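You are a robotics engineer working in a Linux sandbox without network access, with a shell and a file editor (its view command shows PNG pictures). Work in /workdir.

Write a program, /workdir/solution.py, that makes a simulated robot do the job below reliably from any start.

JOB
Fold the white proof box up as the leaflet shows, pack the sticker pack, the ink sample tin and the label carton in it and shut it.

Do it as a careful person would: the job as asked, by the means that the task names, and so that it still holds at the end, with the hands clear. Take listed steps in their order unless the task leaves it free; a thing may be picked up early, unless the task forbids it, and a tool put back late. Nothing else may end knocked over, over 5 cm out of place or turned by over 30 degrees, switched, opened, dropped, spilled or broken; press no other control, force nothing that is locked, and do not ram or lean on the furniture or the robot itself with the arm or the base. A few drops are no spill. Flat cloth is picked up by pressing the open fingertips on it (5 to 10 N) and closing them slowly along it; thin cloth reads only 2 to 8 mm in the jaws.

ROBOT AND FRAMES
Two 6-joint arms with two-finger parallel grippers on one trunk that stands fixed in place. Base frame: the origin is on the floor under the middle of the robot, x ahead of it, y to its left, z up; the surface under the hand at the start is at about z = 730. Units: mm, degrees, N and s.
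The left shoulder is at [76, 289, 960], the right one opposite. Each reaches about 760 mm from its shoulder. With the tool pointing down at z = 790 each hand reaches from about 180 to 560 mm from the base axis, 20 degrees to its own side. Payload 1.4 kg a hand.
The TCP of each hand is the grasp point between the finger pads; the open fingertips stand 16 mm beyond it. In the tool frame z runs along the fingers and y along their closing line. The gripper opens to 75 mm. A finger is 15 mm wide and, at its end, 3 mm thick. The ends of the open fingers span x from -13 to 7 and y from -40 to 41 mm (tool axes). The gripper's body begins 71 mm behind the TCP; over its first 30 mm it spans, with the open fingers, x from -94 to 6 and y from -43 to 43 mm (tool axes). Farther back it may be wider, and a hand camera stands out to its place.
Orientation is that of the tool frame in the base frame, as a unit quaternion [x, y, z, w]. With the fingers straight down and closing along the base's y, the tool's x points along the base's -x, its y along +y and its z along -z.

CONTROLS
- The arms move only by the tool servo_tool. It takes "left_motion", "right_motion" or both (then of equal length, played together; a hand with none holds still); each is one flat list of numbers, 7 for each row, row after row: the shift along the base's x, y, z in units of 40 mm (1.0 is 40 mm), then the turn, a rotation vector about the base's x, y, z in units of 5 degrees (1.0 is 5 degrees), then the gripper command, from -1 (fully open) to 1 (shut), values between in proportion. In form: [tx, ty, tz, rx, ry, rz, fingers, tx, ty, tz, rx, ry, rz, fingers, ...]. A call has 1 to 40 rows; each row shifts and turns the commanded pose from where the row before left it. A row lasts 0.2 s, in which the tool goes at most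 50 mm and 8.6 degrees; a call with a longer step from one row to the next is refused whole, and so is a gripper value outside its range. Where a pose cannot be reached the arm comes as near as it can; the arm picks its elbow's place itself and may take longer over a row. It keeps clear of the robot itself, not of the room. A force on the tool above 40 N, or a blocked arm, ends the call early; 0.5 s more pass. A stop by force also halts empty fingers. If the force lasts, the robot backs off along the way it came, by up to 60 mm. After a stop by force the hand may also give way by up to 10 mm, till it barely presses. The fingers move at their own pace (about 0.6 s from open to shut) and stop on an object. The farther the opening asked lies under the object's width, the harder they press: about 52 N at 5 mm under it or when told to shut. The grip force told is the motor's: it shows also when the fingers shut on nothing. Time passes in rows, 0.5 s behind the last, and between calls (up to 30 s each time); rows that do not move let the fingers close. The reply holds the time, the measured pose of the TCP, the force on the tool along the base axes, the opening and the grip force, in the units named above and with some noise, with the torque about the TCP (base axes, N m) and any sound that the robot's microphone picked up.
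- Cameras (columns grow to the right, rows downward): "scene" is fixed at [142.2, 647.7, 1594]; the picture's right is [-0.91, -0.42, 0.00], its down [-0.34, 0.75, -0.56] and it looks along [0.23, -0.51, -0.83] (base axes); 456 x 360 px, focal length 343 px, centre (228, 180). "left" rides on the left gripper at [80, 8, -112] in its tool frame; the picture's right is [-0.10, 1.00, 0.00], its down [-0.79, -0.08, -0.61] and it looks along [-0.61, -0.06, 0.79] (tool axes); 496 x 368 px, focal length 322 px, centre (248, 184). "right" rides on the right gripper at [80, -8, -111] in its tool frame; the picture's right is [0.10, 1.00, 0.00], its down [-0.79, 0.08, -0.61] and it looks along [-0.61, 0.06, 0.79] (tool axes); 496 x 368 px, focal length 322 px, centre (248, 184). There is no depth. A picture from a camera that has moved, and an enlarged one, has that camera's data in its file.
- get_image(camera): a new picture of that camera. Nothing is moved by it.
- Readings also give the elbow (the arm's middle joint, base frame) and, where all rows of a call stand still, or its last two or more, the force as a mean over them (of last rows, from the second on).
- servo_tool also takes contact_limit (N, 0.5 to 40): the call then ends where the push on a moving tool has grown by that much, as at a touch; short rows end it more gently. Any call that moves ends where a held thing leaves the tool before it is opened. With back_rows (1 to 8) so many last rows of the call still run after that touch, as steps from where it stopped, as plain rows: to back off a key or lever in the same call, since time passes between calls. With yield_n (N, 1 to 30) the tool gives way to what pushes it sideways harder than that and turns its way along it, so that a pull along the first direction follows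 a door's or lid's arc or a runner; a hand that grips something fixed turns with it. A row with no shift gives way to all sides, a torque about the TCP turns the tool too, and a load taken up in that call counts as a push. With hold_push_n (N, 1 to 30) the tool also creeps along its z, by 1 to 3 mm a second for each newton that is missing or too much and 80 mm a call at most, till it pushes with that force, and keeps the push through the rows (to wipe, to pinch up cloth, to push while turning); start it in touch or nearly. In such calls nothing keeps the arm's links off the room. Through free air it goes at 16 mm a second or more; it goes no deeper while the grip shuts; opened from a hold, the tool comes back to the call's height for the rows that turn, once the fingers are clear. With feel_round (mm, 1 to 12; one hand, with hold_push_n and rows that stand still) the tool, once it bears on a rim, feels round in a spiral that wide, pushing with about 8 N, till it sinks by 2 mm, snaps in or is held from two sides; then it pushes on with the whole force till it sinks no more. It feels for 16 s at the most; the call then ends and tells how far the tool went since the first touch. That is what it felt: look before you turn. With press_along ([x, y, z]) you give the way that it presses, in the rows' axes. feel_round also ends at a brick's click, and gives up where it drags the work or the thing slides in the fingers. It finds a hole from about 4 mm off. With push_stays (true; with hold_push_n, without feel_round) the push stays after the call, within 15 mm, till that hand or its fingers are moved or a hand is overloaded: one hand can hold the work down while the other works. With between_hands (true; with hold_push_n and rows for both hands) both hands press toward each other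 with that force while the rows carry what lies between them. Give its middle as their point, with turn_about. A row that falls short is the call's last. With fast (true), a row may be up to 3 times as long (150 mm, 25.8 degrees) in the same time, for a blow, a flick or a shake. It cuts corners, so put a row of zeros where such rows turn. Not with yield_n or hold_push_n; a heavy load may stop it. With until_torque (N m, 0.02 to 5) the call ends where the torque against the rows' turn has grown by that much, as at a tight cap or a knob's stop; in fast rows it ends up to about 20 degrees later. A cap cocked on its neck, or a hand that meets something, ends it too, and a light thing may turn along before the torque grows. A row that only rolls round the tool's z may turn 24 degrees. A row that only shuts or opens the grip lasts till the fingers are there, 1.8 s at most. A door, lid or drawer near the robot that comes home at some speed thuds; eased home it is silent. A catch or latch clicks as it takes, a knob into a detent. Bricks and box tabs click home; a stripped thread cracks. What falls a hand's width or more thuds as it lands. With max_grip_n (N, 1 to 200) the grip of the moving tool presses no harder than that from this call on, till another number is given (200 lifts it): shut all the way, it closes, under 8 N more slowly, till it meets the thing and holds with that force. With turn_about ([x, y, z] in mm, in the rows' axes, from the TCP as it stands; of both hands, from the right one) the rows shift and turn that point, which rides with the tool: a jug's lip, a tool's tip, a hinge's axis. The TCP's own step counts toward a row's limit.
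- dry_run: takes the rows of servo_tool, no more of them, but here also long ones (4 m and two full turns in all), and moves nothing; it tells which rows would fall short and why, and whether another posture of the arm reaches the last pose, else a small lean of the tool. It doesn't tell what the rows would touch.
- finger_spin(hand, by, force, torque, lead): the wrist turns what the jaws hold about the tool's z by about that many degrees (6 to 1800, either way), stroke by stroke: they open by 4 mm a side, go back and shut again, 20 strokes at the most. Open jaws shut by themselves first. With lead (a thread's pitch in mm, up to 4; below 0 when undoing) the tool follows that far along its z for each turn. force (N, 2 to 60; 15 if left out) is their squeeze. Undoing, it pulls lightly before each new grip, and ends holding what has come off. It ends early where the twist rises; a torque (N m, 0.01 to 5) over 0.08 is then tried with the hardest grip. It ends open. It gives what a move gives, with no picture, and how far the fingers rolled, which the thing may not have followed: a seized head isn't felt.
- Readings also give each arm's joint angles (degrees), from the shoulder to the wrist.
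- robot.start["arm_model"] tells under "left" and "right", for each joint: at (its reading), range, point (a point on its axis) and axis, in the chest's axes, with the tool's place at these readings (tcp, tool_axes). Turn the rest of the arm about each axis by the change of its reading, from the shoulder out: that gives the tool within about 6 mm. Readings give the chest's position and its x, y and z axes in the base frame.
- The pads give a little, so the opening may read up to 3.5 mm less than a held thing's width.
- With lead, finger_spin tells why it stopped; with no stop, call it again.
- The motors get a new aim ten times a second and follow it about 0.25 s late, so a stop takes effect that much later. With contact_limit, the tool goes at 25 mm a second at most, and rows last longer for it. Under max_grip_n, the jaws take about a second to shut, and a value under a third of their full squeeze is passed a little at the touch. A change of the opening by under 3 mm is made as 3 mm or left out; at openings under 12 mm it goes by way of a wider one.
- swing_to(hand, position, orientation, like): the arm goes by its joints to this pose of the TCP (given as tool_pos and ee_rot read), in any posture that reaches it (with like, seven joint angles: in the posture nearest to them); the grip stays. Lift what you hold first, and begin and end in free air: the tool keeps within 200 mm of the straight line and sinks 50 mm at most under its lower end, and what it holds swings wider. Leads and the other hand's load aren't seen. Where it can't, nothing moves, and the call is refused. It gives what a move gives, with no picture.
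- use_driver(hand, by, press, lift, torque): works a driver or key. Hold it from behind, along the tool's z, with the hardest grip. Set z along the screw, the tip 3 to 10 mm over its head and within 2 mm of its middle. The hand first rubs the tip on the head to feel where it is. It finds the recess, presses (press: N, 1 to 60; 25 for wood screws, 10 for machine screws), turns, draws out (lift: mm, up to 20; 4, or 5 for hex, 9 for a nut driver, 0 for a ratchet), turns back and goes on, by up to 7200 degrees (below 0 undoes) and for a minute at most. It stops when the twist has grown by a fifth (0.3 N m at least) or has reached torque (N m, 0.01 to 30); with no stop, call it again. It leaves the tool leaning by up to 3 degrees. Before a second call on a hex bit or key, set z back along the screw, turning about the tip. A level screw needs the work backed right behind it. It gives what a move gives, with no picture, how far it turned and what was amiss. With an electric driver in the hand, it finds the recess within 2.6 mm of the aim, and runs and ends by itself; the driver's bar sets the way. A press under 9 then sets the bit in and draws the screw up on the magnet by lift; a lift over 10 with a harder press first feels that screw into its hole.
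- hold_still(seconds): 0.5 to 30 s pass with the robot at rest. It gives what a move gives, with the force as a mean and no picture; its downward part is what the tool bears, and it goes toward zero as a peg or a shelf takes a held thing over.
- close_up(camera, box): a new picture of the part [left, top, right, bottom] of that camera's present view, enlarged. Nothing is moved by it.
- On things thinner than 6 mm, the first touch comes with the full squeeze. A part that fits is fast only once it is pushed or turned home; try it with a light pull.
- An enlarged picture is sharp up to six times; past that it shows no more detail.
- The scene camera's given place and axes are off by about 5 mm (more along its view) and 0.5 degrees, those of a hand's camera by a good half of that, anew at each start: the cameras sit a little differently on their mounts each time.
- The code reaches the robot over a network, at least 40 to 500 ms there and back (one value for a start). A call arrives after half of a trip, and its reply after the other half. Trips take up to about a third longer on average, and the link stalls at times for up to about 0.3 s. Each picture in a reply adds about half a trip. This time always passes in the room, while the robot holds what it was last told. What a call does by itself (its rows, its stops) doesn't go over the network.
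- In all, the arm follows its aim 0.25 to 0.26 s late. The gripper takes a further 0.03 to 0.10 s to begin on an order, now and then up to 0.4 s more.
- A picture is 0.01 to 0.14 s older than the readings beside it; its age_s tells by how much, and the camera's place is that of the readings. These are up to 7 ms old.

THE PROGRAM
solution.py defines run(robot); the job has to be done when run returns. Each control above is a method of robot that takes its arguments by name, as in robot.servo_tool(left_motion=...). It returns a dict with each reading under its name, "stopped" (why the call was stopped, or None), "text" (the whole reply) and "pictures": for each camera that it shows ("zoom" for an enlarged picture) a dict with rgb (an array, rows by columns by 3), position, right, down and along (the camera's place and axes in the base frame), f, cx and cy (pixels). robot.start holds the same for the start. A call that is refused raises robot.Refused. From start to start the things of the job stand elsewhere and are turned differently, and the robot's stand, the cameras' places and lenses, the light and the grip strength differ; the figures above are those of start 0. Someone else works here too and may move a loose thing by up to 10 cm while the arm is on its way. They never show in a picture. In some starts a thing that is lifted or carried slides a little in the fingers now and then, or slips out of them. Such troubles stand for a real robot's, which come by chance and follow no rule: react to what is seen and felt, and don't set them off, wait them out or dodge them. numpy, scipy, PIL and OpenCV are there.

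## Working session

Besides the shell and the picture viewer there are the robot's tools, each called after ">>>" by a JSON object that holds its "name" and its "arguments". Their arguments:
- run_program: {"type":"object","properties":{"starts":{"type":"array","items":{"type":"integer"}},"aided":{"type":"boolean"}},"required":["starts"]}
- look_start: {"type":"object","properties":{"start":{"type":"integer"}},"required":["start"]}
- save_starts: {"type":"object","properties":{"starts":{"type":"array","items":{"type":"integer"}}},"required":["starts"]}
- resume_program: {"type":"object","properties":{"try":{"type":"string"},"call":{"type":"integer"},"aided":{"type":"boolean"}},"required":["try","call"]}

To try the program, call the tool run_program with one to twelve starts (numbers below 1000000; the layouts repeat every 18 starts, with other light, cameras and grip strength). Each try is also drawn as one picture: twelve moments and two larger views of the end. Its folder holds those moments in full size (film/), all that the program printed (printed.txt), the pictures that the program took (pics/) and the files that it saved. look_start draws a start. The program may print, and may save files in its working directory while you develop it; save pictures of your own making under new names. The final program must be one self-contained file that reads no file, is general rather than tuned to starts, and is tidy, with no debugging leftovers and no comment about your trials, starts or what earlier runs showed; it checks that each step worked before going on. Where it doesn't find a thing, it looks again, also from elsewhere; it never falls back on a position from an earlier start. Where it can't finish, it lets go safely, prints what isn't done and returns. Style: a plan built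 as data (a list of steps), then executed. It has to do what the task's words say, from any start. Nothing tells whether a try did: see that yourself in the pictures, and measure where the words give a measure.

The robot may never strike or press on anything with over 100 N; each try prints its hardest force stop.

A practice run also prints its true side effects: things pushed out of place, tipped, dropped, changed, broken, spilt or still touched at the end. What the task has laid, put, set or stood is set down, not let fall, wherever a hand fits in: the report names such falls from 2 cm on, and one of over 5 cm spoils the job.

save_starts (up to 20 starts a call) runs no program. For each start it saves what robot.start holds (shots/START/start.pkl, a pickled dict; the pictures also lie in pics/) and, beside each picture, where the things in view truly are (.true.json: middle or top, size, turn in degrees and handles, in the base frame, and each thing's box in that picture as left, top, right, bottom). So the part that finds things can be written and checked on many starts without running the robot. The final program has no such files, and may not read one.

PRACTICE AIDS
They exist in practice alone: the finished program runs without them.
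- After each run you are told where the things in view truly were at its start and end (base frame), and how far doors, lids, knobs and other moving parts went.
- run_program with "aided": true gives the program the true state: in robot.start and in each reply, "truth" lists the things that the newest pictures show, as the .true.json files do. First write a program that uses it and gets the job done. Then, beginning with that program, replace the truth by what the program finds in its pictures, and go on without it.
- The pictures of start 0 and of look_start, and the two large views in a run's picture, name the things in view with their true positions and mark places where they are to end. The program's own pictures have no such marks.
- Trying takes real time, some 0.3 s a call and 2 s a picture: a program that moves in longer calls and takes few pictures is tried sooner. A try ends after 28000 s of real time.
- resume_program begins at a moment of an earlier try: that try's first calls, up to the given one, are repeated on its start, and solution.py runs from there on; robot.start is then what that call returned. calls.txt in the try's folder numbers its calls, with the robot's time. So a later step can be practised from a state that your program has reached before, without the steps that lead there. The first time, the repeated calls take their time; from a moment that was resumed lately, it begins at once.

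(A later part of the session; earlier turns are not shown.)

```bash
cd /workdir; ls; wc -l dev/*; cat dev/core.py
```

```text
dev
pics
runs
shots
solution.py
start0
      0 dev/__pycache__
     30 dev/an.py
     36 dev/base.py
      5 dev/cal.pkl
      8 dev/cal2.pkl
     23 dev/calfit.py
     28 dev/calrun.py
    311 dev/core.py
     90 dev/devjob.py
     31 dev/kin.py
     35 dev/mock.py
      0 dev/old
    476 dev/ops.py
     93 dev/rig.py
     11 dev/show.py
      1 dev/t.sh
      1 dev/tail.sh
     80 dev/vis.py
   1259 total
import numpy as np
from scipy.spatial.transform import Rotation as Rot

X, Y, Z = np.eye(3)
TABLE = 730.0


class Trouble(Exception):
    """A step cannot be done as planned."""


def vec(*a):
    return np.array(a, float)


def unit(v):
    return v / np.linalg.norm(v)


def turn(axis, deg):
    t = np.radians(deg)
    x, y, z = axis
    k = np.array([[0, -z, y], [z, 0, -x], [-y, x, 0]])
    return np.eye(3) + np.sin(t) * k + (1 - np.cos(t)) * k @ k


def rotvec(R):
    return np.degrees(Rot.from_matrix(R).as_rotvec())


def from_rotvec(v):
    n = np.linalg.norm(v)
    return turn(v / n, n) if n > 1e-9 else np.eye(3)


def cis(deg):
    return np.exp(1j * np.radians(deg))


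def cos(deg):
    return np.cos(np.radians(deg))


def sin(deg):
    return np.sin(np.radians(deg))


def wrap(deg):
    return (deg + 180) % 360 - 180


class Frame:
    """A place and axes; maps local points to the frame's parent."""

    def __init__(self, p=(0, 0, 0), R=np.eye(3)):
        self.p, self.R = np.array(p, float), R

    def __call__(self, pts):
        return np.asarray(pts, float) @ self.R.T + self.p

    def __mul__(self, other):
        return Frame(self(other.p), self.R @ other.R)

    def inv(self):
        return Frame(-self.R.T @ self.p, self.R.T)


def planar(x, y, yaw, z=TABLE):
    return Frame((x, y, z), turn(Z, yaw))


def about(point, axis, deg):
    R = turn(axis, deg)
    return Frame(point - R @ point, R)


# ---------------------------------------------------------------- arms

JOINTS = [0, 1, 3, 4, 5, 6]
STIFFNESS = vec(80, 80, 80, 10, 10, 10)          # N m per radian
FRICTION = vec(.15, .6, .4, .5, .2, .1)          # degrees by which a moving joint trails
SAG = vec(-.15, -.27, -.89, -1.1, .14, 0) / 50   # unread bending per degree of posture
SAG_ZERO = vec(40, 20, 95, 55, 90, 0)
MOST_LEAD = 115                                  # mm by which the aim may lie beyond the tool without a stop
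STRETCHED = vec(0, 0, 90, 0, 90, 0)


class Chain:
    """Forward and inverse kinematics of one arm as its motors read it."""

    def __init__(self, start, hand):
        m = start['arm_model'][hand]
        chest = vec(0, 0, 960)
        self.at = np.array(m['at'])[JOINTS]
        self.range = np.array(m['range'])[JOINTS]
        self.points = np.array(m['point'])[JOINTS] + chest
        self.axes = np.array([unit(np.array(a)) for a in np.array(m['axis'])[JOINTS]])
        self.tool = Frame(m['tcp'] + chest, Rot.from_matrix(np.array(m['tool_axes']).T).as_matrix())
        self.tool, self.points, self.axes = self.links(STRETCHED)
        self.at, self.axes = STRETCHED, np.round(self.axes)
        self.wrist = self.tool.inv()(vec(self.points[4, 0], *self.points[5, 1:]))

    def links(self, q):
        """The tool's frame, and each joint's point and axis."""
        F, points, axes = Frame(), [], []
        for p, a, d in zip(self.points, self.axes, q - self.at):
            points.append(F(p))
            axes.append(F.R @ a)
            F = F * about(p, a, d)
        return F * self.tool, np.array(points), np.array(axes)

    def solve(self, T):
        """Joint angles for a tool frame, and how many degrees they keep from their limits."""
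        P, A = self.points, self.axes
        w = T(self.wrist) - P[0]
        az = np.arctan2(w[1], w[0])
        M = turn(Z, -np.degrees(az)) @ T.R @ self.tool.R.T
        pitch, side, roll = np.arctan2(-M[2, 0], M[0, 0]), np.arcsin(np.clip(M[1, 0], -1, 1)), np.arctan2(-M[1, 2], M[1, 1])
        plane = (P[:, 0] - P[0, 0]) + 1j * (P[:, 2] - P[0, 2])
        upper, fore = plane[2] - plane[1], plane[3] - plane[2]
        d = np.hypot(w[0], w[1]) + 1j * w[2] - (P[4, 0] - P[3, 0]) * np.exp(-1j * pitch) - plane[1]
        c = (abs(d) ** 2 + abs(upper) ** 2 - abs(fore) ** 2) / (2 * abs(d) * abs(upper))
        elbow = abs(upper) * np.exp(1j * (np.angle(d) + np.arccos(np.clip(c, -1, 1))))
        q2, q23 = -np.angle(elbow / upper), -np.angle((d - elbow) / fore)
        q = STRETCHED + wrap(np.degrees([az * A[0, 2], q2, q23 - q2, pitch - q23, side * A[4, 2], roll * A[5, 0]]))
        stretch = (abs(upper) + abs(fore) - abs(d) - 4) / 2
        return q, min((q - self.range[:, 0]).min(), (self.range[:, 1] - q).min(), stretch)


class Way:
    """One leg of a motion: where the tool goes, its opening, and the forces it is to put on things there."""

    def __init__(self, tool=None, width=None, push=(), twist=(0, 0, 0), rows=None, speed=25, by_joints=False):
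        self.twist = 1000 * np.array(twist, float)
        self.tool, self.width, self.push, self.rows, self.speed, self.by_joints = tool, width, push, rows, speed, by_joints


class Arm:
    """One arm: its true pose from the readings, and rows that make up for its soft, sticky joints."""

    def __init__(self, start, hand):
        self.hand, self.chain = hand, Chain(start, hand)
        self.error = np.zeros(9)        # joint offsets and shift of the arm's foot, learnt from pictures
        self.read(start)
        self.width = self.opening
        self.resync()

    def read(self, reply):
        h = self.hand
        self.q = np.array(reply[h + '_joint angles'])[JOINTS]
        self.told = Frame(reply[h + '_tool_pos'], Rot.from_quat(reply[h + '_ee_rot']).as_matrix())
        self.opening, self.force = reply[h + '_gripper_width'], np.array(reply[h + '_contact_force'])
        self.torque, self.squeeze = np.array(reply[h + '_wrist_torque']), reply[h + '_gripper_force']

    def resync(self):
        """After a stop the robot's aim is where the tool stands."""
        self.command, self.goal, self.wrench = self.told, self.q.copy(), np.zeros(6)
        self.slide, self.extra = np.zeros(6), np.zeros(6)

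    def true(self, q=None, error=None):
        q, e = self.q if q is None else q, self.error if error is None else error
        T = self.chain.links(q + e[:6] + SAG * (q - SAG_ZERO))[0]
        return Frame(T.p + e[6:], T.R)

    def radius(self, point):
        return np.linalg.norm((point - self.chain.points[0])[:2])

    def solve(self, T):
        q, _ = self.chain.solve(Frame(T.p - self.error[6:], T.R))
        q = (q - self.error[:6] + SAG * SAG_ZERO) / (1 + SAG)
        return q, min(_, (q - self.chain.range[:, 0]).min(), (self.chain.range[:, 1] - q).min())

    def rows(self, ways):
        out = []
        for way in ways:
            q0, T0, w0 = self.goal, self.true(self.goal), self.wrench
            T1 = T0 if way.tool is None else way.tool
            q1, w1 = self.solve(T1)[0], np.r_[0, 0, 0, way.twist]
            for at, force in way.push:
                w1 += np.r_[force, np.cross(T1.R @ at, force)]
            swing = rotvec(T1.R @ T0.R.T)
            n = way.rows or int(np.ceil(max(1, np.linalg.norm(T1.p - T0.p) / way.speed, np.linalg.norm(swing) / min(7.5, way.speed / 4),
                                            np.linalg.norm((w1 - w0)[:3]) / 4)))
            if way.width is not None:
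                self.width = way.width
            for f in np.arange(1, n + 1) / n:
                q, margin = (q0 + f * (q1 - q0), 9) if way.by_joints else self.solve(
                    Frame(T0.p + f * (T1.p - T0.p), from_rotvec(f * swing) @ T0.R))
                if margin < -2:
                    raise Trouble(f'the {self.hand} hand does not reach')
                out += self.step(q, w0 + f * (w1 - w0))
        return out

    def load(self, q, wrench):
        """How far each joint's aim has to lie ahead for a force and torque, and how far the tool's aim then does."""
        T, P, A = self.chain.links(q)
        load = (np.cross(A, T.p - P) @ wrench[:3] + A @ wrench[3:]) / 1000 / STIFFNESS
        return np.degrees(load), np.linalg.norm(load @ np.cross(A, T.p - P))

    def step(self, q, wrench):
        load, lead = self.load(q, wrench)
        load *= min(1, MOST_LEAD / (1e-9 + lead))
        pressing = (np.abs(load) > 1) & (np.abs(q - self.goal) < .6)
        self.slide = np.where(pressing, np.sign(load), np.clip(self.slide + (q - self.goal) / .15, -1, 1))
        self.goal, self.wrench = q, wrench
        T = self.chain.links(np.clip(q + self.extra + FRICTION * self.slide + load, *(self.chain.range + (.5, -.5)).T))[0]
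        shift, swing = T.p - self.command.p, rotvec(T.R @ self.command.R.T)
        n = int(np.ceil(max(1, np.linalg.norm(shift) / 49, np.linalg.norm(swing) / 8.4)))
        self.command = T
        return [[*shift / 40 / n, *swing / 5 / n, float(np.clip(1 - self.width / 37.5, -1, 1))]] * n

    def insist(self, gain=.8):
        """Under a load that is not known well: aim farther by what the joints still miss."""
        most = np.degrees(vec(5, 9, 7, 3, 3, 2) / STIFFNESS)
        self.extra = np.clip(self.extra + gain * (self.goal - self.q), -most, most)


def tip(side=0, width=0):
    """The end of a finger (side 1 or -1), or the point between both, in the tool frame."""
    return vec(-3, side * width / 2, 16)


def placed(R, at, point=tip()):
    """The tool frame with axes R that has its given point at a place."""
    return Frame(at - R @ point, R)


# ---------------------------------------------------------------- the box

MID = 1.5
HINGES = {  # panel: parent, point of the crease in the flat blank, way out from it, length
    'left side': (None, (-91.5, 0), (-1, 0), 48.6),
    'right side': (None, (91.5, 0), (1, 0), 48.6),
    'left front ear': ('left side', (-116, -83.2), (0, -1), 58.5),
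    'right front ear': ('right side', (116, -83.2), (0, -1), 58.5),
    'left back ear': ('left side', (-116, 83.2), (0, 1), 56.8),
    'right back ear': ('right side', (116, 83.2), (0, 1), 56.8),
    'front wall': (None, (0, -86.6), (0, -1), 50.1),
    'wall top': ('front wall', (0, -136.7), (0, -1), 6.7),
    'inner wall': ('wall top', (0, -143.4), (0, -1), 46),
    'back wall': (None, (0, 86.5), (0, 1), 49.9),
    'lid': ('back wall', (0, 136.4), (0, 1), 163.1),
    'lid flap': ('lid', (0, 299.5), (0, 1), 40.7),
    'left lid wing': ('lid', (-86.8, 232), (-1, 0), 41.2),
    'right lid wing': ('lid', (86.8, 232), (1, 0), 41.2),
}
HALVES = {  # the right half of each panel's outline in the flat blank, or the whole of a right panel
    None: [(91.5, -86.6), (91.5, 86.5)],
    'side': [(91.5, -83.3), (140.1, -83.3), (140.1, 83.3), (91.5, 83.3)],
    'front ear': [(93.4, -83.2), (93.4, -141.7), (127.8, -141.7), (138.6, -121), (138.6, -83.2)],
    'back ear': [(138.6, 83.2), (138.6, 120), (128.3, 140), (93.4, 140), (93.4, 83.2)],
    'front wall': [(91.4, -136.7), (91.4, -86.6)],
    'wall top': [(87.6, -143.4), (88, -136.7)],
    'inner wall': [(32.3, -189.4), (34, -192.6), (65, -192.6), (66.7, -189.4), (85, -189.4), (87.6, -143.4)],
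    'back wall': [(91, 86.5), (91, 136.4)],
    'lid': [(86.8, 136.4), (86.8, 299.5)],
    'lid flap': [(82, 299.5), (69.3, 340.2)],
    'lid wing': [(86.8, 142), (95, 144.7), (103, 150.4), (113, 162), (121, 173.5), (128, 188), (128, 275.7), (86.8, 291.3)],
}


def outline(name):
    """A panel's corners, counter-clockwise."""
    if name in HALVES:
        half = np.array(HALVES[name])
        return np.r_[half, half[::-1] * (-1, 1)]
    side, kind = name.split(' ', 1)
    return np.array(HALVES[kind]) if side == 'right' else np.array(HALVES[kind])[::-1] * (-1, 1)


def along_edges(corners, step):
    return np.concatenate([np.linspace(a, b, 1 + int(np.linalg.norm(b - a) / step), endpoint=False)
                           for a, b in zip(corners, np.roll(corners, -1, 0))])


RIMS = {name: np.insert(along_edges(outline(name), 12), 2, MID, axis=1) for name in HINGES}


class Box:
    """Where the blank lies and how far each crease is folded."""

    def __init__(self, x=0, y=0, yaw=0):
        self.pose = vec(x, y, yaw)
        self.angle = dict.fromkeys(HINGES, 0.0)

    def frame(self):
        return planar(*self.pose)

    def panel(self, name):
        """Maps the flat blank's points of a panel to where they are."""
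        if name is None:
            return self.frame()
        parent, at, out, _ = HINGES[name]
        return self.panel(parent) * about(vec(*at, MID), np.cross(vec(*out, 0), Z), self.angle[name])

    def crease(self, name):
        """On the parent's underside: x out over the crease, y along it, z to the inner face."""
        parent, at, out, _ = HINGES[name]
        out = vec(*out, 0)
        return self.panel(parent) * Frame((*at, 0), np.array([out, np.cross(Z, out), Z]).T)

    def bent(self, angles):
        """The same box with some creases folded otherwise."""
        other = Box(*self.pose)
        other.angle = {**self.angle, **angles}
        return other

    def raised(self, but=()):
        """Points on the rims of the panels that stand up."""
        points = np.concatenate([self.panel(name)(RIMS[name]) for name in HINGES if name not in but])
        return points[points[:, 2] > TABLE + 8]wc: dev/__pycache__: Is a directory
wc: dev/old: Is a directory
```

```bash
cd /workdir; cat dev/ops.py
```

```text
from core import *
from itertools import product

OPEN = 75
LID = ['lid', 'lid flap', 'left lid wing', 'right lid wing']
HULL = np.array([(-44, 0, -90, 62), (-44, 0, -135, 52), (-44, 0, -175, 48), (80, 0, -112, 34), (30, 0, -110, 30), (-20, 0, -40, 34)], float)
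BLOCKS = np.array([[(-94, -43, -101), (6, 43, -71)], [(-80, -38, -200), (-8, 38, -101)], [(0, -12, -125), (70, 12, -100)], [(62, -24, -140), (106, 24, -98)]], float)
CORNERS = np.array([c for low, high in BLOCKS for c in product(*zip(low, high))])
PARK = {'left': (290, 480, 900), 'right': (250, -480, 900)}


def fingers(tilt=0, lean=0, flip=1):
    """Tool axes in a crease's frame: fingers down, closing across the crease, leaned along it, then tilted inward."""
    return turn(Y, -tilt) @ turn(X, lean) @ np.array([flip * Y, flip * X, -Z]).T


def spheres(arm, q):
    T, P, _ = arm.chain.links(q)
    links = [(*(P[i] + f * (P[i + 1] - P[i])), 42) for i in (1, 2) for f in np.linspace(.2, 1, 5)]
    return np.r_[np.c_[T(HULL[:, :3]), HULL[:, 3]], links]


def trunk_gap(S):
    d = np.maximum(np.abs(S[:, :3] - (46, 0, 857)) - (116, 432, 18), 0)
    return (np.linalg.norm(d, axis=1) - S[:, 3]).min()


def room(T, points):
    """How far the hand's body and camera keep from the table and from these points."""
    local = T.inv()(points)[:, None]
    outside = np.linalg.norm(np.maximum(np.maximum(BLOCKS[:, 0] - local, local - BLOCKS[:, 1]), 0), axis=2)
    return min(outside.min(initial=99), T(CORNERS)[:, 2].min() - TABLE)


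def lowest(T):
    return T(np.r_[CORNERS, [tip(1, OPEN), tip(-1, OPEN)]])[:, 2].min() - TABLE


def gap(A, B):
    return (np.linalg.norm(A[:, None, :3] - B[:, :3], axis=2) - A[:, None, 3] - B[:, 3]).min()


class Job:
    def other(self, arm):
        return self.arms['left' if arm.hand == 'right' else 'right']

    def play(self, *parts, **options):
        """Runs (arm, ways) pairs together; returns the last reply."""
        rows = {arm.hand: arm.rows(ways) for arm, ways in parts}
        n = max(map(len, rows.values()))
        rows = {h: r + [[0] * 6 + r[-1][6:]] * (n - len(r)) for h, r in rows.items()}
        for i in range(0, n, 40):
            reply = self.robot.servo_tool(**{h + '_motion': [float(x) for row in r[i:i + 40] for x in row] for h, r in rows.items()}, **options)
            self.read(reply)
            if 'the commanded pose is now the measured one' in reply['text']:
                for arm, _ in parts:
                    arm.resync()
                return reply
        return reply

    def read(self, reply):
        self.heard(reply)
        for arm in self.arms.values():
            arm.read(reply)

    def move(self, arm, *ways, **options):
        return self.play((arm, ways), **options)

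    def wait(self, seconds):
        while seconds > 0:
            self.read(self.robot.hold_still(seconds=min(seconds, 30)))
            seconds -= 30

    def settle(self, arm, T, tolerance=.8, tries=3):
        for _ in range(tries):
            if np.linalg.norm(arm.true()(tip()) - T(tip())) < tolerance:
                break
            arm.insist()
            self.move(arm, Way(T, rows=1))

    def track(self, arm, T, width=None, tolerance=2.5, tries=3, **options):
        """Goes to a tool frame against a load that is not known, by aiming farther as long as the tool falls short."""
        self.move(arm, Way(T, width, speed=10), **options)
        for _ in range(tries):
            if np.linalg.norm(arm.true()(tip()) - T(tip())) < tolerance:
                break
            arm.insist()
            self.move(arm, Way(T, rows=1), **options)

    def over(self, arm, T, height):
        """Two raised tool frames, above where the hand is and above T, between which it passes at that height."""
        ends = arm.true(), T
        for extra in range(0, 121, 15):
            up = []
            for F in ends:
                rise = max(0, height + extra - lowest(F))
                up.append(next((U for f in (1, .75, .5) for U in [Frame(F.p + f * rise * Z, F.R)] if arm.solve(U)[1] > 0), F))
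            q0, q1 = (arm.solve(U)[0] for U in up)
            between = [arm.true(q0 + f * (q1 - q0)) for f in np.linspace(0, 1, 8)[1:-1]]
            if min(map(lowest, between)) > height - 8:
                break
        return up[0], *between, up[1]

    def travel(self, arm, T, width=None, height=68, tolerance=.8):
        """Up, over and down to a tool frame."""
        first, *_, last = self.over(arm, T, height)
        arm.extra[:] = 0
        self.move(arm, Way(first, speed=30), Way(last, width, speed=36, by_joints=True), Way(T))
        self.settle(arm, T, tolerance)

    def park(self, arm):
        self.travel(arm, Frame(PARK[arm.hand], np.diag([-1., 1, -1])), tolerance=20)

    def ease(self, arm, poses, points):
        """How comfortably an arm takes these tool frames: degrees from joint limits, or millimetres from things."""
        worst, beside = 12, spheres(self.other(arm), self.other(arm).q)
        for T in poses:
            q, margin = arm.solve(T)
            worst = min(worst, margin)
            if worst < -3:
                return worst - 20
            S = spheres(arm, q)
            worst = min(worst, room(T, points) - 3, trunk_gap(S) / 2, gap(S, beside) / 2)
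        return worst

    def passes(self, arm, poses):
        """Asks the robot whether it would go over to these tool frames and through them."""
        rows, last = [], arm.command
        for T in [*self.over(arm, poses[0], 68), *poses]:
            T = arm.chain.links(arm.solve(T)[0])[0]
            rows += [*(T.p - last.p) / 40, *rotvec(T.R @ last.R.T) / 5, 0]
            last = T
        text = self.robot.dry_run(**{arm.hand + '_motion': [float(x) for x in rows]})['text']
        self.note('dry', text[:150])
        return 'would fall short' not in text

    def choose(self, options, poses, cost, but=()):
        """The option (arm first) whose tool frames are taken most comfortably."""
        points = np.r_[self.box.raised(but), self.things()]
        rated = [(e - cost(*o), e, o) for o in options for e in [self.ease(o[0], poses(*o), points)]]
        for _, e, o in sorted((r for r in rated if r[1] > .5), key=lambda r: -r[0])[:12]:
            if self.passes(o[0], poses(*o)):
                self.note('choose', round(e, 1), o[0].hand, o[1:])
                return o
        raise Trouble('out of reach')

    def slide_box(self, arm, pose, at=(0, 0)):
        """Presses on the blank with the open fingertips and slides it to a place."""
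        old, new = self.box.frame(), planar(*pose)

        def grips(arm, yaw, lean):
            return [F * placed(turn(Z, yaw) @ fingers(0, lean), vec(*at, 3 + 5 * abs(np.sin(np.radians(lean))))) for F in (old, new)]
        T0, T1 = grips(*self.choose(product([arm], range(0, 360, 30), (-30, -15, 0, 15, 30)), grips, lambda a, y, l: .2 * abs(l)))
        down = [(tip(), -14 * Z)]
        drag = [(tip(), -14 * Z + 6 * (T1.p - T0.p) / (10 + np.linalg.norm(T1.p - T0.p)))]
        self.travel(arm, Frame(T0.p + 20 * Z, T0.R), OPEN, tolerance=3)
        self.move(arm, Way(T0, speed=10), Way(T0, push=down), Way(T0, push=drag), Way(T1, push=drag, speed=12), Way(T1, push=drag, rows=3))
        self.st(arm, new, 'slid')
        T = arm.true()
        self.move(arm, Way(T, push=down, rows=2), Way(T, rows=1), Way(Frame(T.p + 45 * Z, T.R)))
        self.look(arm.hand, note='slid')

    def stroke(self, arm, name, places, top, seconds=10):
        """One finger holds the blank down inside a crease while the other closes on the panel and carries it round."""
        C, length, now = self.box.crease(name), HINGES[name][3], max(0, self.box.angle[name])
        foot = -min(OPEN - 8 - length * cos(now), length + 4)
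        level = -2 if now < 12 else 1

        def lifting(most):
            """Angle, opening and tilt while the panel's edge stays at one spot of the finger."""
            path, skew = [], np.angle(length * cis(now) - foot, True) - level
            for angle in np.arange(now, min(top, 126), 2):
                edge = length * cis(angle) - foot
                tilt = np.angle(edge, True) - skew
                path += [(angle, abs(edge) * cos(skew), tilt)] * int(tilt < most)
            return [path[int(i)] for i in np.linspace(0, len(path) - 1, 8)]

        def laying():
            """The same while the fingertip bears on the panel's outer face."""
            path = []
            for angle in np.linspace(now, top, 9):
                spot = (.68 * length - 2j) * cis(angle) - foot
                tilt = np.angle(spot, True)
                path.append((angle, max(abs(spot), length * cos(angle - tilt) - foot * cos(tilt)), tilt))
            return path
        steep = now >= 62
        flat = now < 12
        paths = {0: laying()} if steep else {most: lifting(most) for most in (46, 41, 36)}
        grip, press = (12, 20) if flat else (9, 20)

        def pose(along, flip, w, tilt, z=2):
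            return C * placed(fingers(tilt, 0, flip), vec(foot, along, z), tip(-flip, w))

        def cost(arm, along, flip, most):
            lead = arm.load(arm.solve(pose(along, flip, length, 25))[0], vec(0, 0, -20, 0, 0, 0))[1]
            return .02 * abs(along) + .05 * lead - .8 * most
        _, *o, most = self.choose(product([arm], places, (1, -1), paths),
                                  lambda a, c, f, m: [pose(c, f, OPEN, level, 60), *(pose(c, f, *p[1:]) for p in paths[m][::-3])], cost, but=[name])
        path, flip = paths[most], o[1]

        def way(w, tilt, ask, edge=0., pull=0, **k):
            """The inner finger presses down; the outer one presses down too, or lifts."""
            return Way(pose(*o, w, tilt), ask, [(tip(-flip, w), -(press + max(edge, 0)) * Z), (tip(flip, w), edge * Z - pull * C.R[:, 0])], **k)
        seat = -3 * flat
        self.travel(arm, pose(*o, OPEN, level, 14 + length * sin(now)), OPEN, tolerance=1.5)
        self.move(arm, Way(pose(*o, OPEN, level, 4), speed=12), way(OPEN, level, OPEN, seat))
        if steep:
            self.move(arm, way(OPEN, .6 * path[0][2], OPEN), *[way(w, t, w, min(0, 6 * cos(a)), rows=2) for a, w, t in path], max_grip_n=45)
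        else:
            w = path[0][1]
            self.move(arm, *[way(w, level, length - 14, seat, 2 * flat, rows=3)] * 2, max_grip_n=grip)
            self.st(arm, C, f'pinch {w:.0f}', tip(-flip, arm.opening))
            shift = np.clip(arm.opening - w, -8, 8)
            self.move(arm, *[way(w + shift, t, min(path[-1][1], length) - 14, 4 * cos(a), 2 * flat, rows=2) for a, w, t in path[1:]], max_grip_n=grip)
        self.st(arm, C, f'top {np.array(path[-1])}', tip(-flip, arm.opening))
        self.wait(seconds if steep else 3)
        self.look(arm.hand, note='top')
        w = arm.opening
        self.move(arm, way(min(w + 25, OPEN), path[-1][2], min(w + 25, OPEN), rows=3), way(OPEN, 4, OPEN, speed=24), Way(pose(*o, OPEN, 4, 4)),
                  Way(pose(*o, OPEN, 4, 16 + length)), max_grip_n=45)
        self.look(arm.hand, note='done')

    def ratchet(self, arm, name, places, top, press=16):
        """One finger holds the blank down inside the crease, the other bites the panel's edge, and the hand tips over."""
        C, length, now = self.box.crease(name), HINGES[name][3], max(0, self.box.angle[name])
        first, last = (length * cis(a) + 8 for a in (now, top))
        w, tilt = first.real, np.angle(last / first, True)

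        def pose(along, flip, w, tilt, z=2):
            return C * placed(fingers(tilt, 0, flip), vec(-8, along, z), tip(-flip, w))

        def cost(arm, along, flip, most):
            lead = arm.load(arm.solve(pose(along, flip, length, 25))[0], vec(0, 0, -20, 0, 0, 0))[1]
            return .02 * abs(along) + .05 * lead - .8 * most
        _, *o, most = self.choose(product([arm], places, (1, -1), {min(tilt, t) for t in (52, 46, 40)}),
                                  lambda a, c, f, m: [pose(c, f, w + 8, 0, 60), *(pose(c, f, w, t) for t in (0, m / 2, m))], cost, but=[name])
        flip = o[1]

        def way(w, tilt, ask, down, edge, pull, **k):
            return Way(pose(*o, w, tilt), ask, [(tip(-flip, w), -down * Z), (tip(flip, w), edge * Z - pull * C.R[:, 0])], **k)
        self.travel(arm, pose(*o, w + 9, -3, 14 + length * sin(now)), w + 9, tolerance=1.2)
        self.move(arm, Way(pose(*o, w + 9, -3, 4), speed=12), way(w + 9, -3, w + 9, press - 2, -6, 0))
        self.move(arm, *[way(w, -3, w - 22, press - 2, -6, 3, rows=3)] * 2, max_grip_n=14)
        self.st(arm, C, f'pinch {w:.0f}', tip(-flip, arm.opening))
        held = np.clip(arm.opening, w - 8, w + 4)
        self.move(arm, *[way(held, t, w - 22, press + d, e, p, rows=2) for t, d, e, p in ((3, 2, 2, 4), (9, 1, 3, 4), (18, 0, 4, 3))], max_grip_n=14)
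        self.st(arm, C, 'mid', tip(-flip, arm.opening))
        self.move(arm, *[way(held - .1 * (t - 18), t, w - 22, press - 1, 4, 2, rows=2) for t in np.linspace(18, most, 5)[1:]], max_grip_n=12)
        self.st(arm, C, f'top {most:.0f}', tip(-flip, arm.opening))
        self.wait(6)
        self.look(arm.hand, note='top')
        w = min(arm.opening + 25, OPEN)
        self.move(arm, way(w, most, w, press, 0, 0, rows=3), way(w, 4, w, press, 0, 0, speed=24), Way(pose(*o, w, 4, 4)), Way(pose(*o, w, 4, 16 + length)), max_grip_n=45)
        self.look(arm.hand, note='done')

    def fold(self, arm, name, places, rest):
        for _ in range(8):
            now = self.box.angle[name]
            if now > rest - 4:
                return
            if now < 46:
                self.ratchet(arm, name, places, rest / .59)
            else:
                self.roll(arm, name, places, rest / .59)

    def hold(self, arm, at, away, force=16):
        """Presses the blank down with the open fingertips, the hand leaning away from the work."""
        B = self.box.frame()

        def pose(arm, yaw, lean, z=2):
            return B * placed(turn(Z, yaw) @ fingers(0, lean), vec(*at, z + 5 * abs(np.sin(np.radians(lean)))))

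        def cost(arm, yaw, lean):
            T = B.inv() * pose(arm, yaw, lean)
            return -.25 * (T(CORNERS)[:, :2] @ unit(vec(*away))).min()
        o = self.choose(product([arm], range(0, 360, 15), range(-40, 41, 10)), lambda *o: [pose(*o, 70), pose(*o)], cost)
        self.travel(arm, pose(*o, 15), 0, tolerance=3)
        self.move(arm, Way(pose(*o, 3), speed=10), Way(pose(*o), push=[(tip(), -force * Z)]))

    def let_go(self, arm):
        T = arm.true(arm.goal)
        self.move(arm, Way(T, rows=2), Way(Frame(T.p + 60 * Z, T.R)))

    def roll_ear(self, arm, name, top=143, seconds=15):
        """Takes an upright ear by its faces and turns it round its crease."""
        side, at, out, _ = HINGES[name]
        s, start = np.sign(at[0]), self.box.angle[name]

        def pose(arm, flip, lean, wall, angle, up=0):
            R = np.array([np.cross(flip * Z, -s * X), flip * Z, -s * X]).T @ turn(Y, lean)
            return self.box.bent({side: wall, name: angle}).panel(name) * placed(R, vec(s * (116 + up), at[1] + 36 * out[1], MID))
        o = self.choose(product([arm], (1, -1), range(-20, 21, 10), (78, 83, 87)),
                        lambda *o: [pose(*o, start, 50), *[pose(*o, a) for a in np.linspace(start, top, 4)], pose(*o, 80, 50)],
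                        lambda a, f, l, w: .2 * abs(l) + .3 * abs(w - 83))
        self.travel(arm, pose(*o, start, 36), 30, tolerance=2)
        self.move(arm, Way(pose(*o, start), speed=15))
        self.move(arm, Way(None, 0, rows=4), max_grip_n=24)
        self.st(arm, self.box.frame(), 'ear')
        self.move(arm, *[Way(pose(*o, a), rows=1) for a in np.linspace(start, top, 21)[1:]])
        self.wait(seconds)
        self.st(arm, self.box.frame(), 'ear top')
        self.look(arm.hand, note='top')
        self.move(arm, *[Way(pose(*o, a), rows=1) for a in np.linspace(top, 78, 10)[1:]], Way(None, 24, rows=3), Way(pose(*o, 78, 50)))
        self.look(arm.hand, note='done')

    def roll_front(self, arm, holder):
        """Lifts the front wall with one finger, then folds the inner wall over the ears and squeezes its tabs home."""
        C = self.box.crease('front wall')
        edge = C.inv()(self.box.panel('inner wall')((0, -189.4, 0)))[0]

        def pose(lean, flip, s, z, w, tilt):
            lean *= np.clip((70 - s) / 70, 0, 1)
            return C * placed(fingers(tilt, lean, flip), vec(s, -35, z + 5 * abs(np.sin(np.radians(lean)))), tip(-flip, w))
        # the inner fingertip's way out from the crease and up, the opening and the tilt
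        under = [(edge + 14, 4, 0, -30), (edge - 8, 5, 0, -30), (edge - 12, 22, 0, -32), (72, 41, 0, -35), (56, 56, 0, -38),
                 (39, 68, 0, -40), (20, 76, 0, -40), (0, 80, 0, -35), (-14, 78, 0, -30)]
        over = [(-22, 68, 0, -25), (-25, 56, 50, -20), (-25, 45, 50, -15), (-22, 34, 40, -10), (-17, 26, 24, -5), (-9, 20, 8, 0)]
        o = self.choose(product([arm], (20, 30), (1, -1)), lambda a, *o: [pose(*o, *p) for p in (under[0], under[5], over[0], over[3], over[5])] , lambda a, l, f: .3 * abs(l - 25))[1:]
        self.travel(arm, pose(*o, *under[0]), 0, tolerance=1.5)
        for p in under[1:] + over:
            self.track(arm, pose(*o, *p), p[2], max_grip_n=200)
            self.st(arm, C, f'{p[0]:.0f} {p[1]:.0f} w{p[2]:.0f}', tip(-o[1], arm.opening))
            if p in over: self.look(arm.hand)
        self.move(arm, Way(None, 0, rows=4))
        self.st(arm, C, 'squeezed'); self.look(arm.hand)
        self.let_go(holder)
        self.mark()

    def press_top(self, arm):
        C = self.box.crease('front wall')

        def pose(arm, yaw, lean, tilt, z):
            return C * placed(turn(Y, -tilt) @ turn(X, lean) @ turn(Z, yaw) @ fingers(), vec(-4, 60, z))
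        o = self.choose(product([arm], (60, 90, 120, 240, 270, 300), (-20, -10, 0, 10), (0, 10, 20)), lambda *o: [pose(*o, 70), pose(*o, 52)], lambda a, y, l, t: .2 * (abs(l) + t))
        self.travel(arm, pose(*o, 66), 0)
        self.move(arm, Way(pose(*o, 55), speed=8))
        for force in (8, 16, 24, 30, 35):
            self.move(arm, Way(pose(*o, 53), push=[(tip(), -force * Z)]))
            self.wait(3)
            self.st(arm, C, f'press {force}')
            self.look('right')
        self.wait(15)
        self.look(arm.hand)
        self.mark()
        self.let_go(arm)
        self.look(arm.hand)


    def roll(self, arm, name, places, top=148, seconds=12):
        """Takes a standing panel by its faces and bends it over."""
        C, now = self.box.crease(name), self.box.angle[name]
        start, end = max(now, 75), min(88, .59 * top + 8)

        def pose(along, flip, angle, r=10):
            return C * placed(fingers(angle - 90, 0, flip), vec(r * cos(angle), along, MID + r * sin(angle)))
        _, *o, top = self.choose(product([arm], places, (1, -1), top - np.arange(0, 21, 4)),
                                 lambda a, c, f, t: [pose(c, f, start, 60), *(pose(c, f, b) for b in np.linspace(start, t, 3))], lambda a, c, f, t: .02 * abs(c) - t, but=[name])
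        w = 26 + 2 * HINGES[name][3] * sin(start - now)
        self.travel(arm, pose(*o, start, 55), w, tolerance=1.5)
        self.move(arm, Way(pose(*o, start, 10 + w / 2 * cos(start)), speed=15), Way(pose(*o, start), 0, rows=6), max_grip_n=45)
        self.st(arm, C, 'shut')
        self.move(arm, *[Way(pose(*o, a), push=[(tip(), -(3 + 7 * f) * Z)], twist=-.6 * f * C.R[:, 1], rows=1) for f in np.linspace(0, 1, 16) for a in [start + f * (top - start)]])
        self.st(arm, C, f'rolled {np.degrees(np.arcsin(arm.true().R[:, 2] @ C.R[:, 0])):.0f}')
        self.wait(seconds)
        self.look(arm.hand, note='top')
        self.move(arm, *[Way(pose(*o, a), rows=1) for a in np.linspace(top, end, 10)], Way(None, 30, rows=3), Way(pose(*o, end, 60)))
        self.look(arm.hand, note='done')

    def lid_pose(self, yaw, v, z, lean, u=0, point=tip()):
        """Closed fingertips at a place over the box's middle line, the hand leaning toward the back."""
        return self.box.frame() * placed(turn(X, -lean) @ turn(Z, yaw) @ fingers(), vec(u, v, z), point)

    def on_lid(self, wall, lid, a, off=0):
        """How far back and how high a spot of the lid's outside is, a given way from its crease."""
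        end = 86.5 + MID * 1j + 49.9 * cis(wall)
        spot = end + (a - (MID + off) * 1j) * cis(wall + lid * (a > 0))
        return spot.real, spot.imag

    def hold_floor(self, arm, force=22):
        def pose(arm, yaw, lean, z=2):
            return self.lid_pose(yaw, -15, z, lean)
        o = self.choose(product([arm], (90, 270), (-20, -25)), lambda *o: [pose(*o, 70), pose(*o)], lambda a, y, l: .5 * l)
        self.travel(arm, pose(*o, 20), 0, tolerance=3)
        self.move(arm, Way(pose(*o, 4), speed=10), Way(pose(*o), push=[(tip(), -force * Z)]))

    def lift_lid(self, arm, top=45):
        flap = self.box.angle['lid flap']

        def pose(arm, flip, wall, up=0):
            R = np.array([np.cross(flip * Z, -Y), flip * Z, -Y]).T
            return self.box.bent({'back wall': .55 * wall, 'lid': .55 * wall, 'lid flap': flap + 4 * (wall > 5)}).panel('lid flap') * placed(R, vec(0, 299.5 + 10 + up, MID))
        o = self.choose(product([arm], (1, -1)), lambda *o: [pose(*o, 0, 40), pose(*o, 0), pose(*o, top / 2), pose(*o, top)], lambda a, f: 0)
        self.travel(arm, pose(*o, 0, 40), 30, tolerance=2)
        self.move(arm, Way(pose(*o, 0), speed=15), Way(None, 0, rows=5), max_grip_n=16)
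        self.move(arm, *[Way(pose(*o, b), rows=1) for b in np.linspace(0, top, 14)])
        self.st(arm, self.box.frame(), 'lift'); self.look()
        self.wait(10)
        self.move(arm, *[Way(pose(*o, b), rows=1) for b in np.linspace(top, .6 * top, 4)], Way(None, 36, rows=4), Way(pose(*o, .5 * top, 45)))
        self.look(note='lifted')

    def raise_lid(self, arm):
        def pose(arm, yaw, lean, *spot):
            return self.lid_pose(yaw, *self.on_lid(*spot), lean)
        wall, lid = self.box.angle['back wall'], self.box.angle['lid']
        path = [(wall, lid, 185, 20), (wall, lid, 146, 12), *[(.9 * a, 1.1 * a, 146) for a in np.linspace((wall + lid) / 2 + 2, 55, 10)]]
        o = self.choose(product([arm], (90, 270), (35, 40, 45)), lambda *o: [pose(*o, *p) for p in path[::2]], lambda a, y, l: .2 * abs(l - 40), but=LID)
        self.travel(arm, pose(*o, *path[0]), 0, height=130, tolerance=3)
        self.move(arm, *[Way(pose(*o, *p), speed=20) for p in path[1:]])
        self.st(arm, self.box.frame(), 'up'); self.look()
        self.wait(10)
        self.move(arm, *[Way(pose(*o, *p), speed=20) for p in path[:4:-1]], Way(pose(*o, 18, 22, 146, 20)))
        self.look(note='half')
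        wall, lid = self.box.angle['back wall'], self.box.angle['lid']

        def low(arm, yaw, lean, wall, a, off=0):
            return self.lid_pose(yaw, *self.on_lid(wall, lid, a, off), lean - .2 * (wall - 25))
        o = self.choose(product([arm], (90, 270), (45, 50, 55, 60, 65)), lambda *o: [low(*o, wall, 100, 40), low(*o, wall, 6), low(*o, 90, -6)], lambda a, y, l: -3 * l, but=LID)
        self.move(arm, Way(low(*o, wall, 100, 40), by_joints=True), Way(low(*o, wall, 30, 14)), Way(low(*o, wall, 6, 2), speed=10))
        self.st(arm, self.box.frame(), 'under'); self.look()
        for angle in np.linspace(wall, 90, 7)[1:]:
            self.track(arm, low(*o, angle, 6 - .2 * (angle - wall)))
            self.st(arm, self.box.frame(), f'{angle:.0f}'); self.look()
        self.wait(12)
        arm.extra[:] = 0
        self.move(arm, Way(low(*o, 50, 0, 25)), Way(low(*o, 50, 100, 60)))
        self.look(note='raised')

    def shut_lid(self, arm, horn):
        B = self.box.frame()
        wall, lid = self.box.angle['back wall'], self.box.angle['lid']

        def pose(arm, yaw, lean, wall, lid, off=0):
            return self.lid_pose(yaw, *self.on_lid(wall, lid, 25, off), lean - .3 * (wall + lid - 70))

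        def front(horn, yaw, lean, v, z):
            return self.lid_pose(yaw, v, z, lean)

        def bear(lid, force):
            return Way(pose(*o, 90, lid), push=[(tip(), -force * (Z + .15 * B.R[:, 1]))])
        h = self.choose(product([horn], (90, 270), (-50, -55)), lambda *h: [front(*h, -80, 90), front(*h, -80, 53), front(*h[:2], -22, -74, 58)], lambda a, y, l: .2 * abs(l + 55))
        self.travel(horn, front(*h, -80, 64), 0, tolerance=1.5)
        self.move(horn, Way(front(*h, -80, 55), speed=8), Way(front(*h, -80, 55), push=[(tip(), -12 * Z)]))
        self.st(horn, B, 'on top')
        path = [*np.linspace((wall, lid), (91, lid + 22), 4), *[(91, a) for a in np.linspace(lid + 22, 70, 3)[1:]]]
        o = self.choose(product([arm], (90, 270), (45, 50, 55)), lambda *o: [pose(*o, wall, lid, 40), *(pose(*o, *p) for p in path[::2])], lambda a, y, l: .2 * abs(l - 50), but=LID)
        self.travel(arm, pose(*o, wall, lid, 60), 0, height=60, tolerance=3)
        self.move(arm, Way(pose(*o, wall, lid, 8)))
        for w, a in path[1:]:
            self.move(arm, Way(pose(*o, w, a), push=[(tip(), -min(2, (w - wall) / 20) * B.R[:, 1] - 5 * max(0, -cos(w + a)) * Z)], rows=5))
            self.st(arm, B, f'{w:.0f} {a:.0f} {np.array(self.on_lid(w, a, 25))}'); self.look()
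        self.move(arm, bear(70, 10))
        self.st(arm, B, 'bear'); self.look()
        self.mark()
        self.move(horn, Way(front(*h, -80, 55), rows=3), Way(front(*h, -80, 59)))
        self.st(horn, B, 'light'); self.look()
        for lean, v in ((-42, -78), (-32, -76), (-22, -74)):
            self.move(horn, Way(front(*h[:2], lean, v, 59), speed=12))
            self.st(horn, B, f'{lean}'); self.look()
        for force in (14, 18):
            self.move(arm, bear(80, force))
            self.st(arm, B, f'bear {force}'); self.look()
        self.move(horn, Way(front(*h[:2], -30, -105, 64)))
        self.look()
        self.mark()

    def press_lid(self, arm):
        def pose(arm, yaw, lean, z):
            return self.lid_pose(yaw, -55, z, lean)
        o = self.choose(product([arm], (0, 90, 180, 270), (-10, -20, -30)), lambda *o: [pose(*o, 110), pose(*o, 53)], lambda a, y, l: .2 * abs(l), but=LID)
        self.travel(arm, pose(*o, 100), 0, height=100, tolerance=3)
        for z in (75, 62, 53):
            self.move(arm, Way(pose(*o, z), speed=8))
            self.st(arm, self.box.frame(), f'{z}'); self.look()
        for force in (8, 14):
            self.move(arm, Way(pose(*o, 53), push=[(tip(), -force * Z)]))
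            self.st(arm, self.box.frame(), f'{force} N'); self.look()
```

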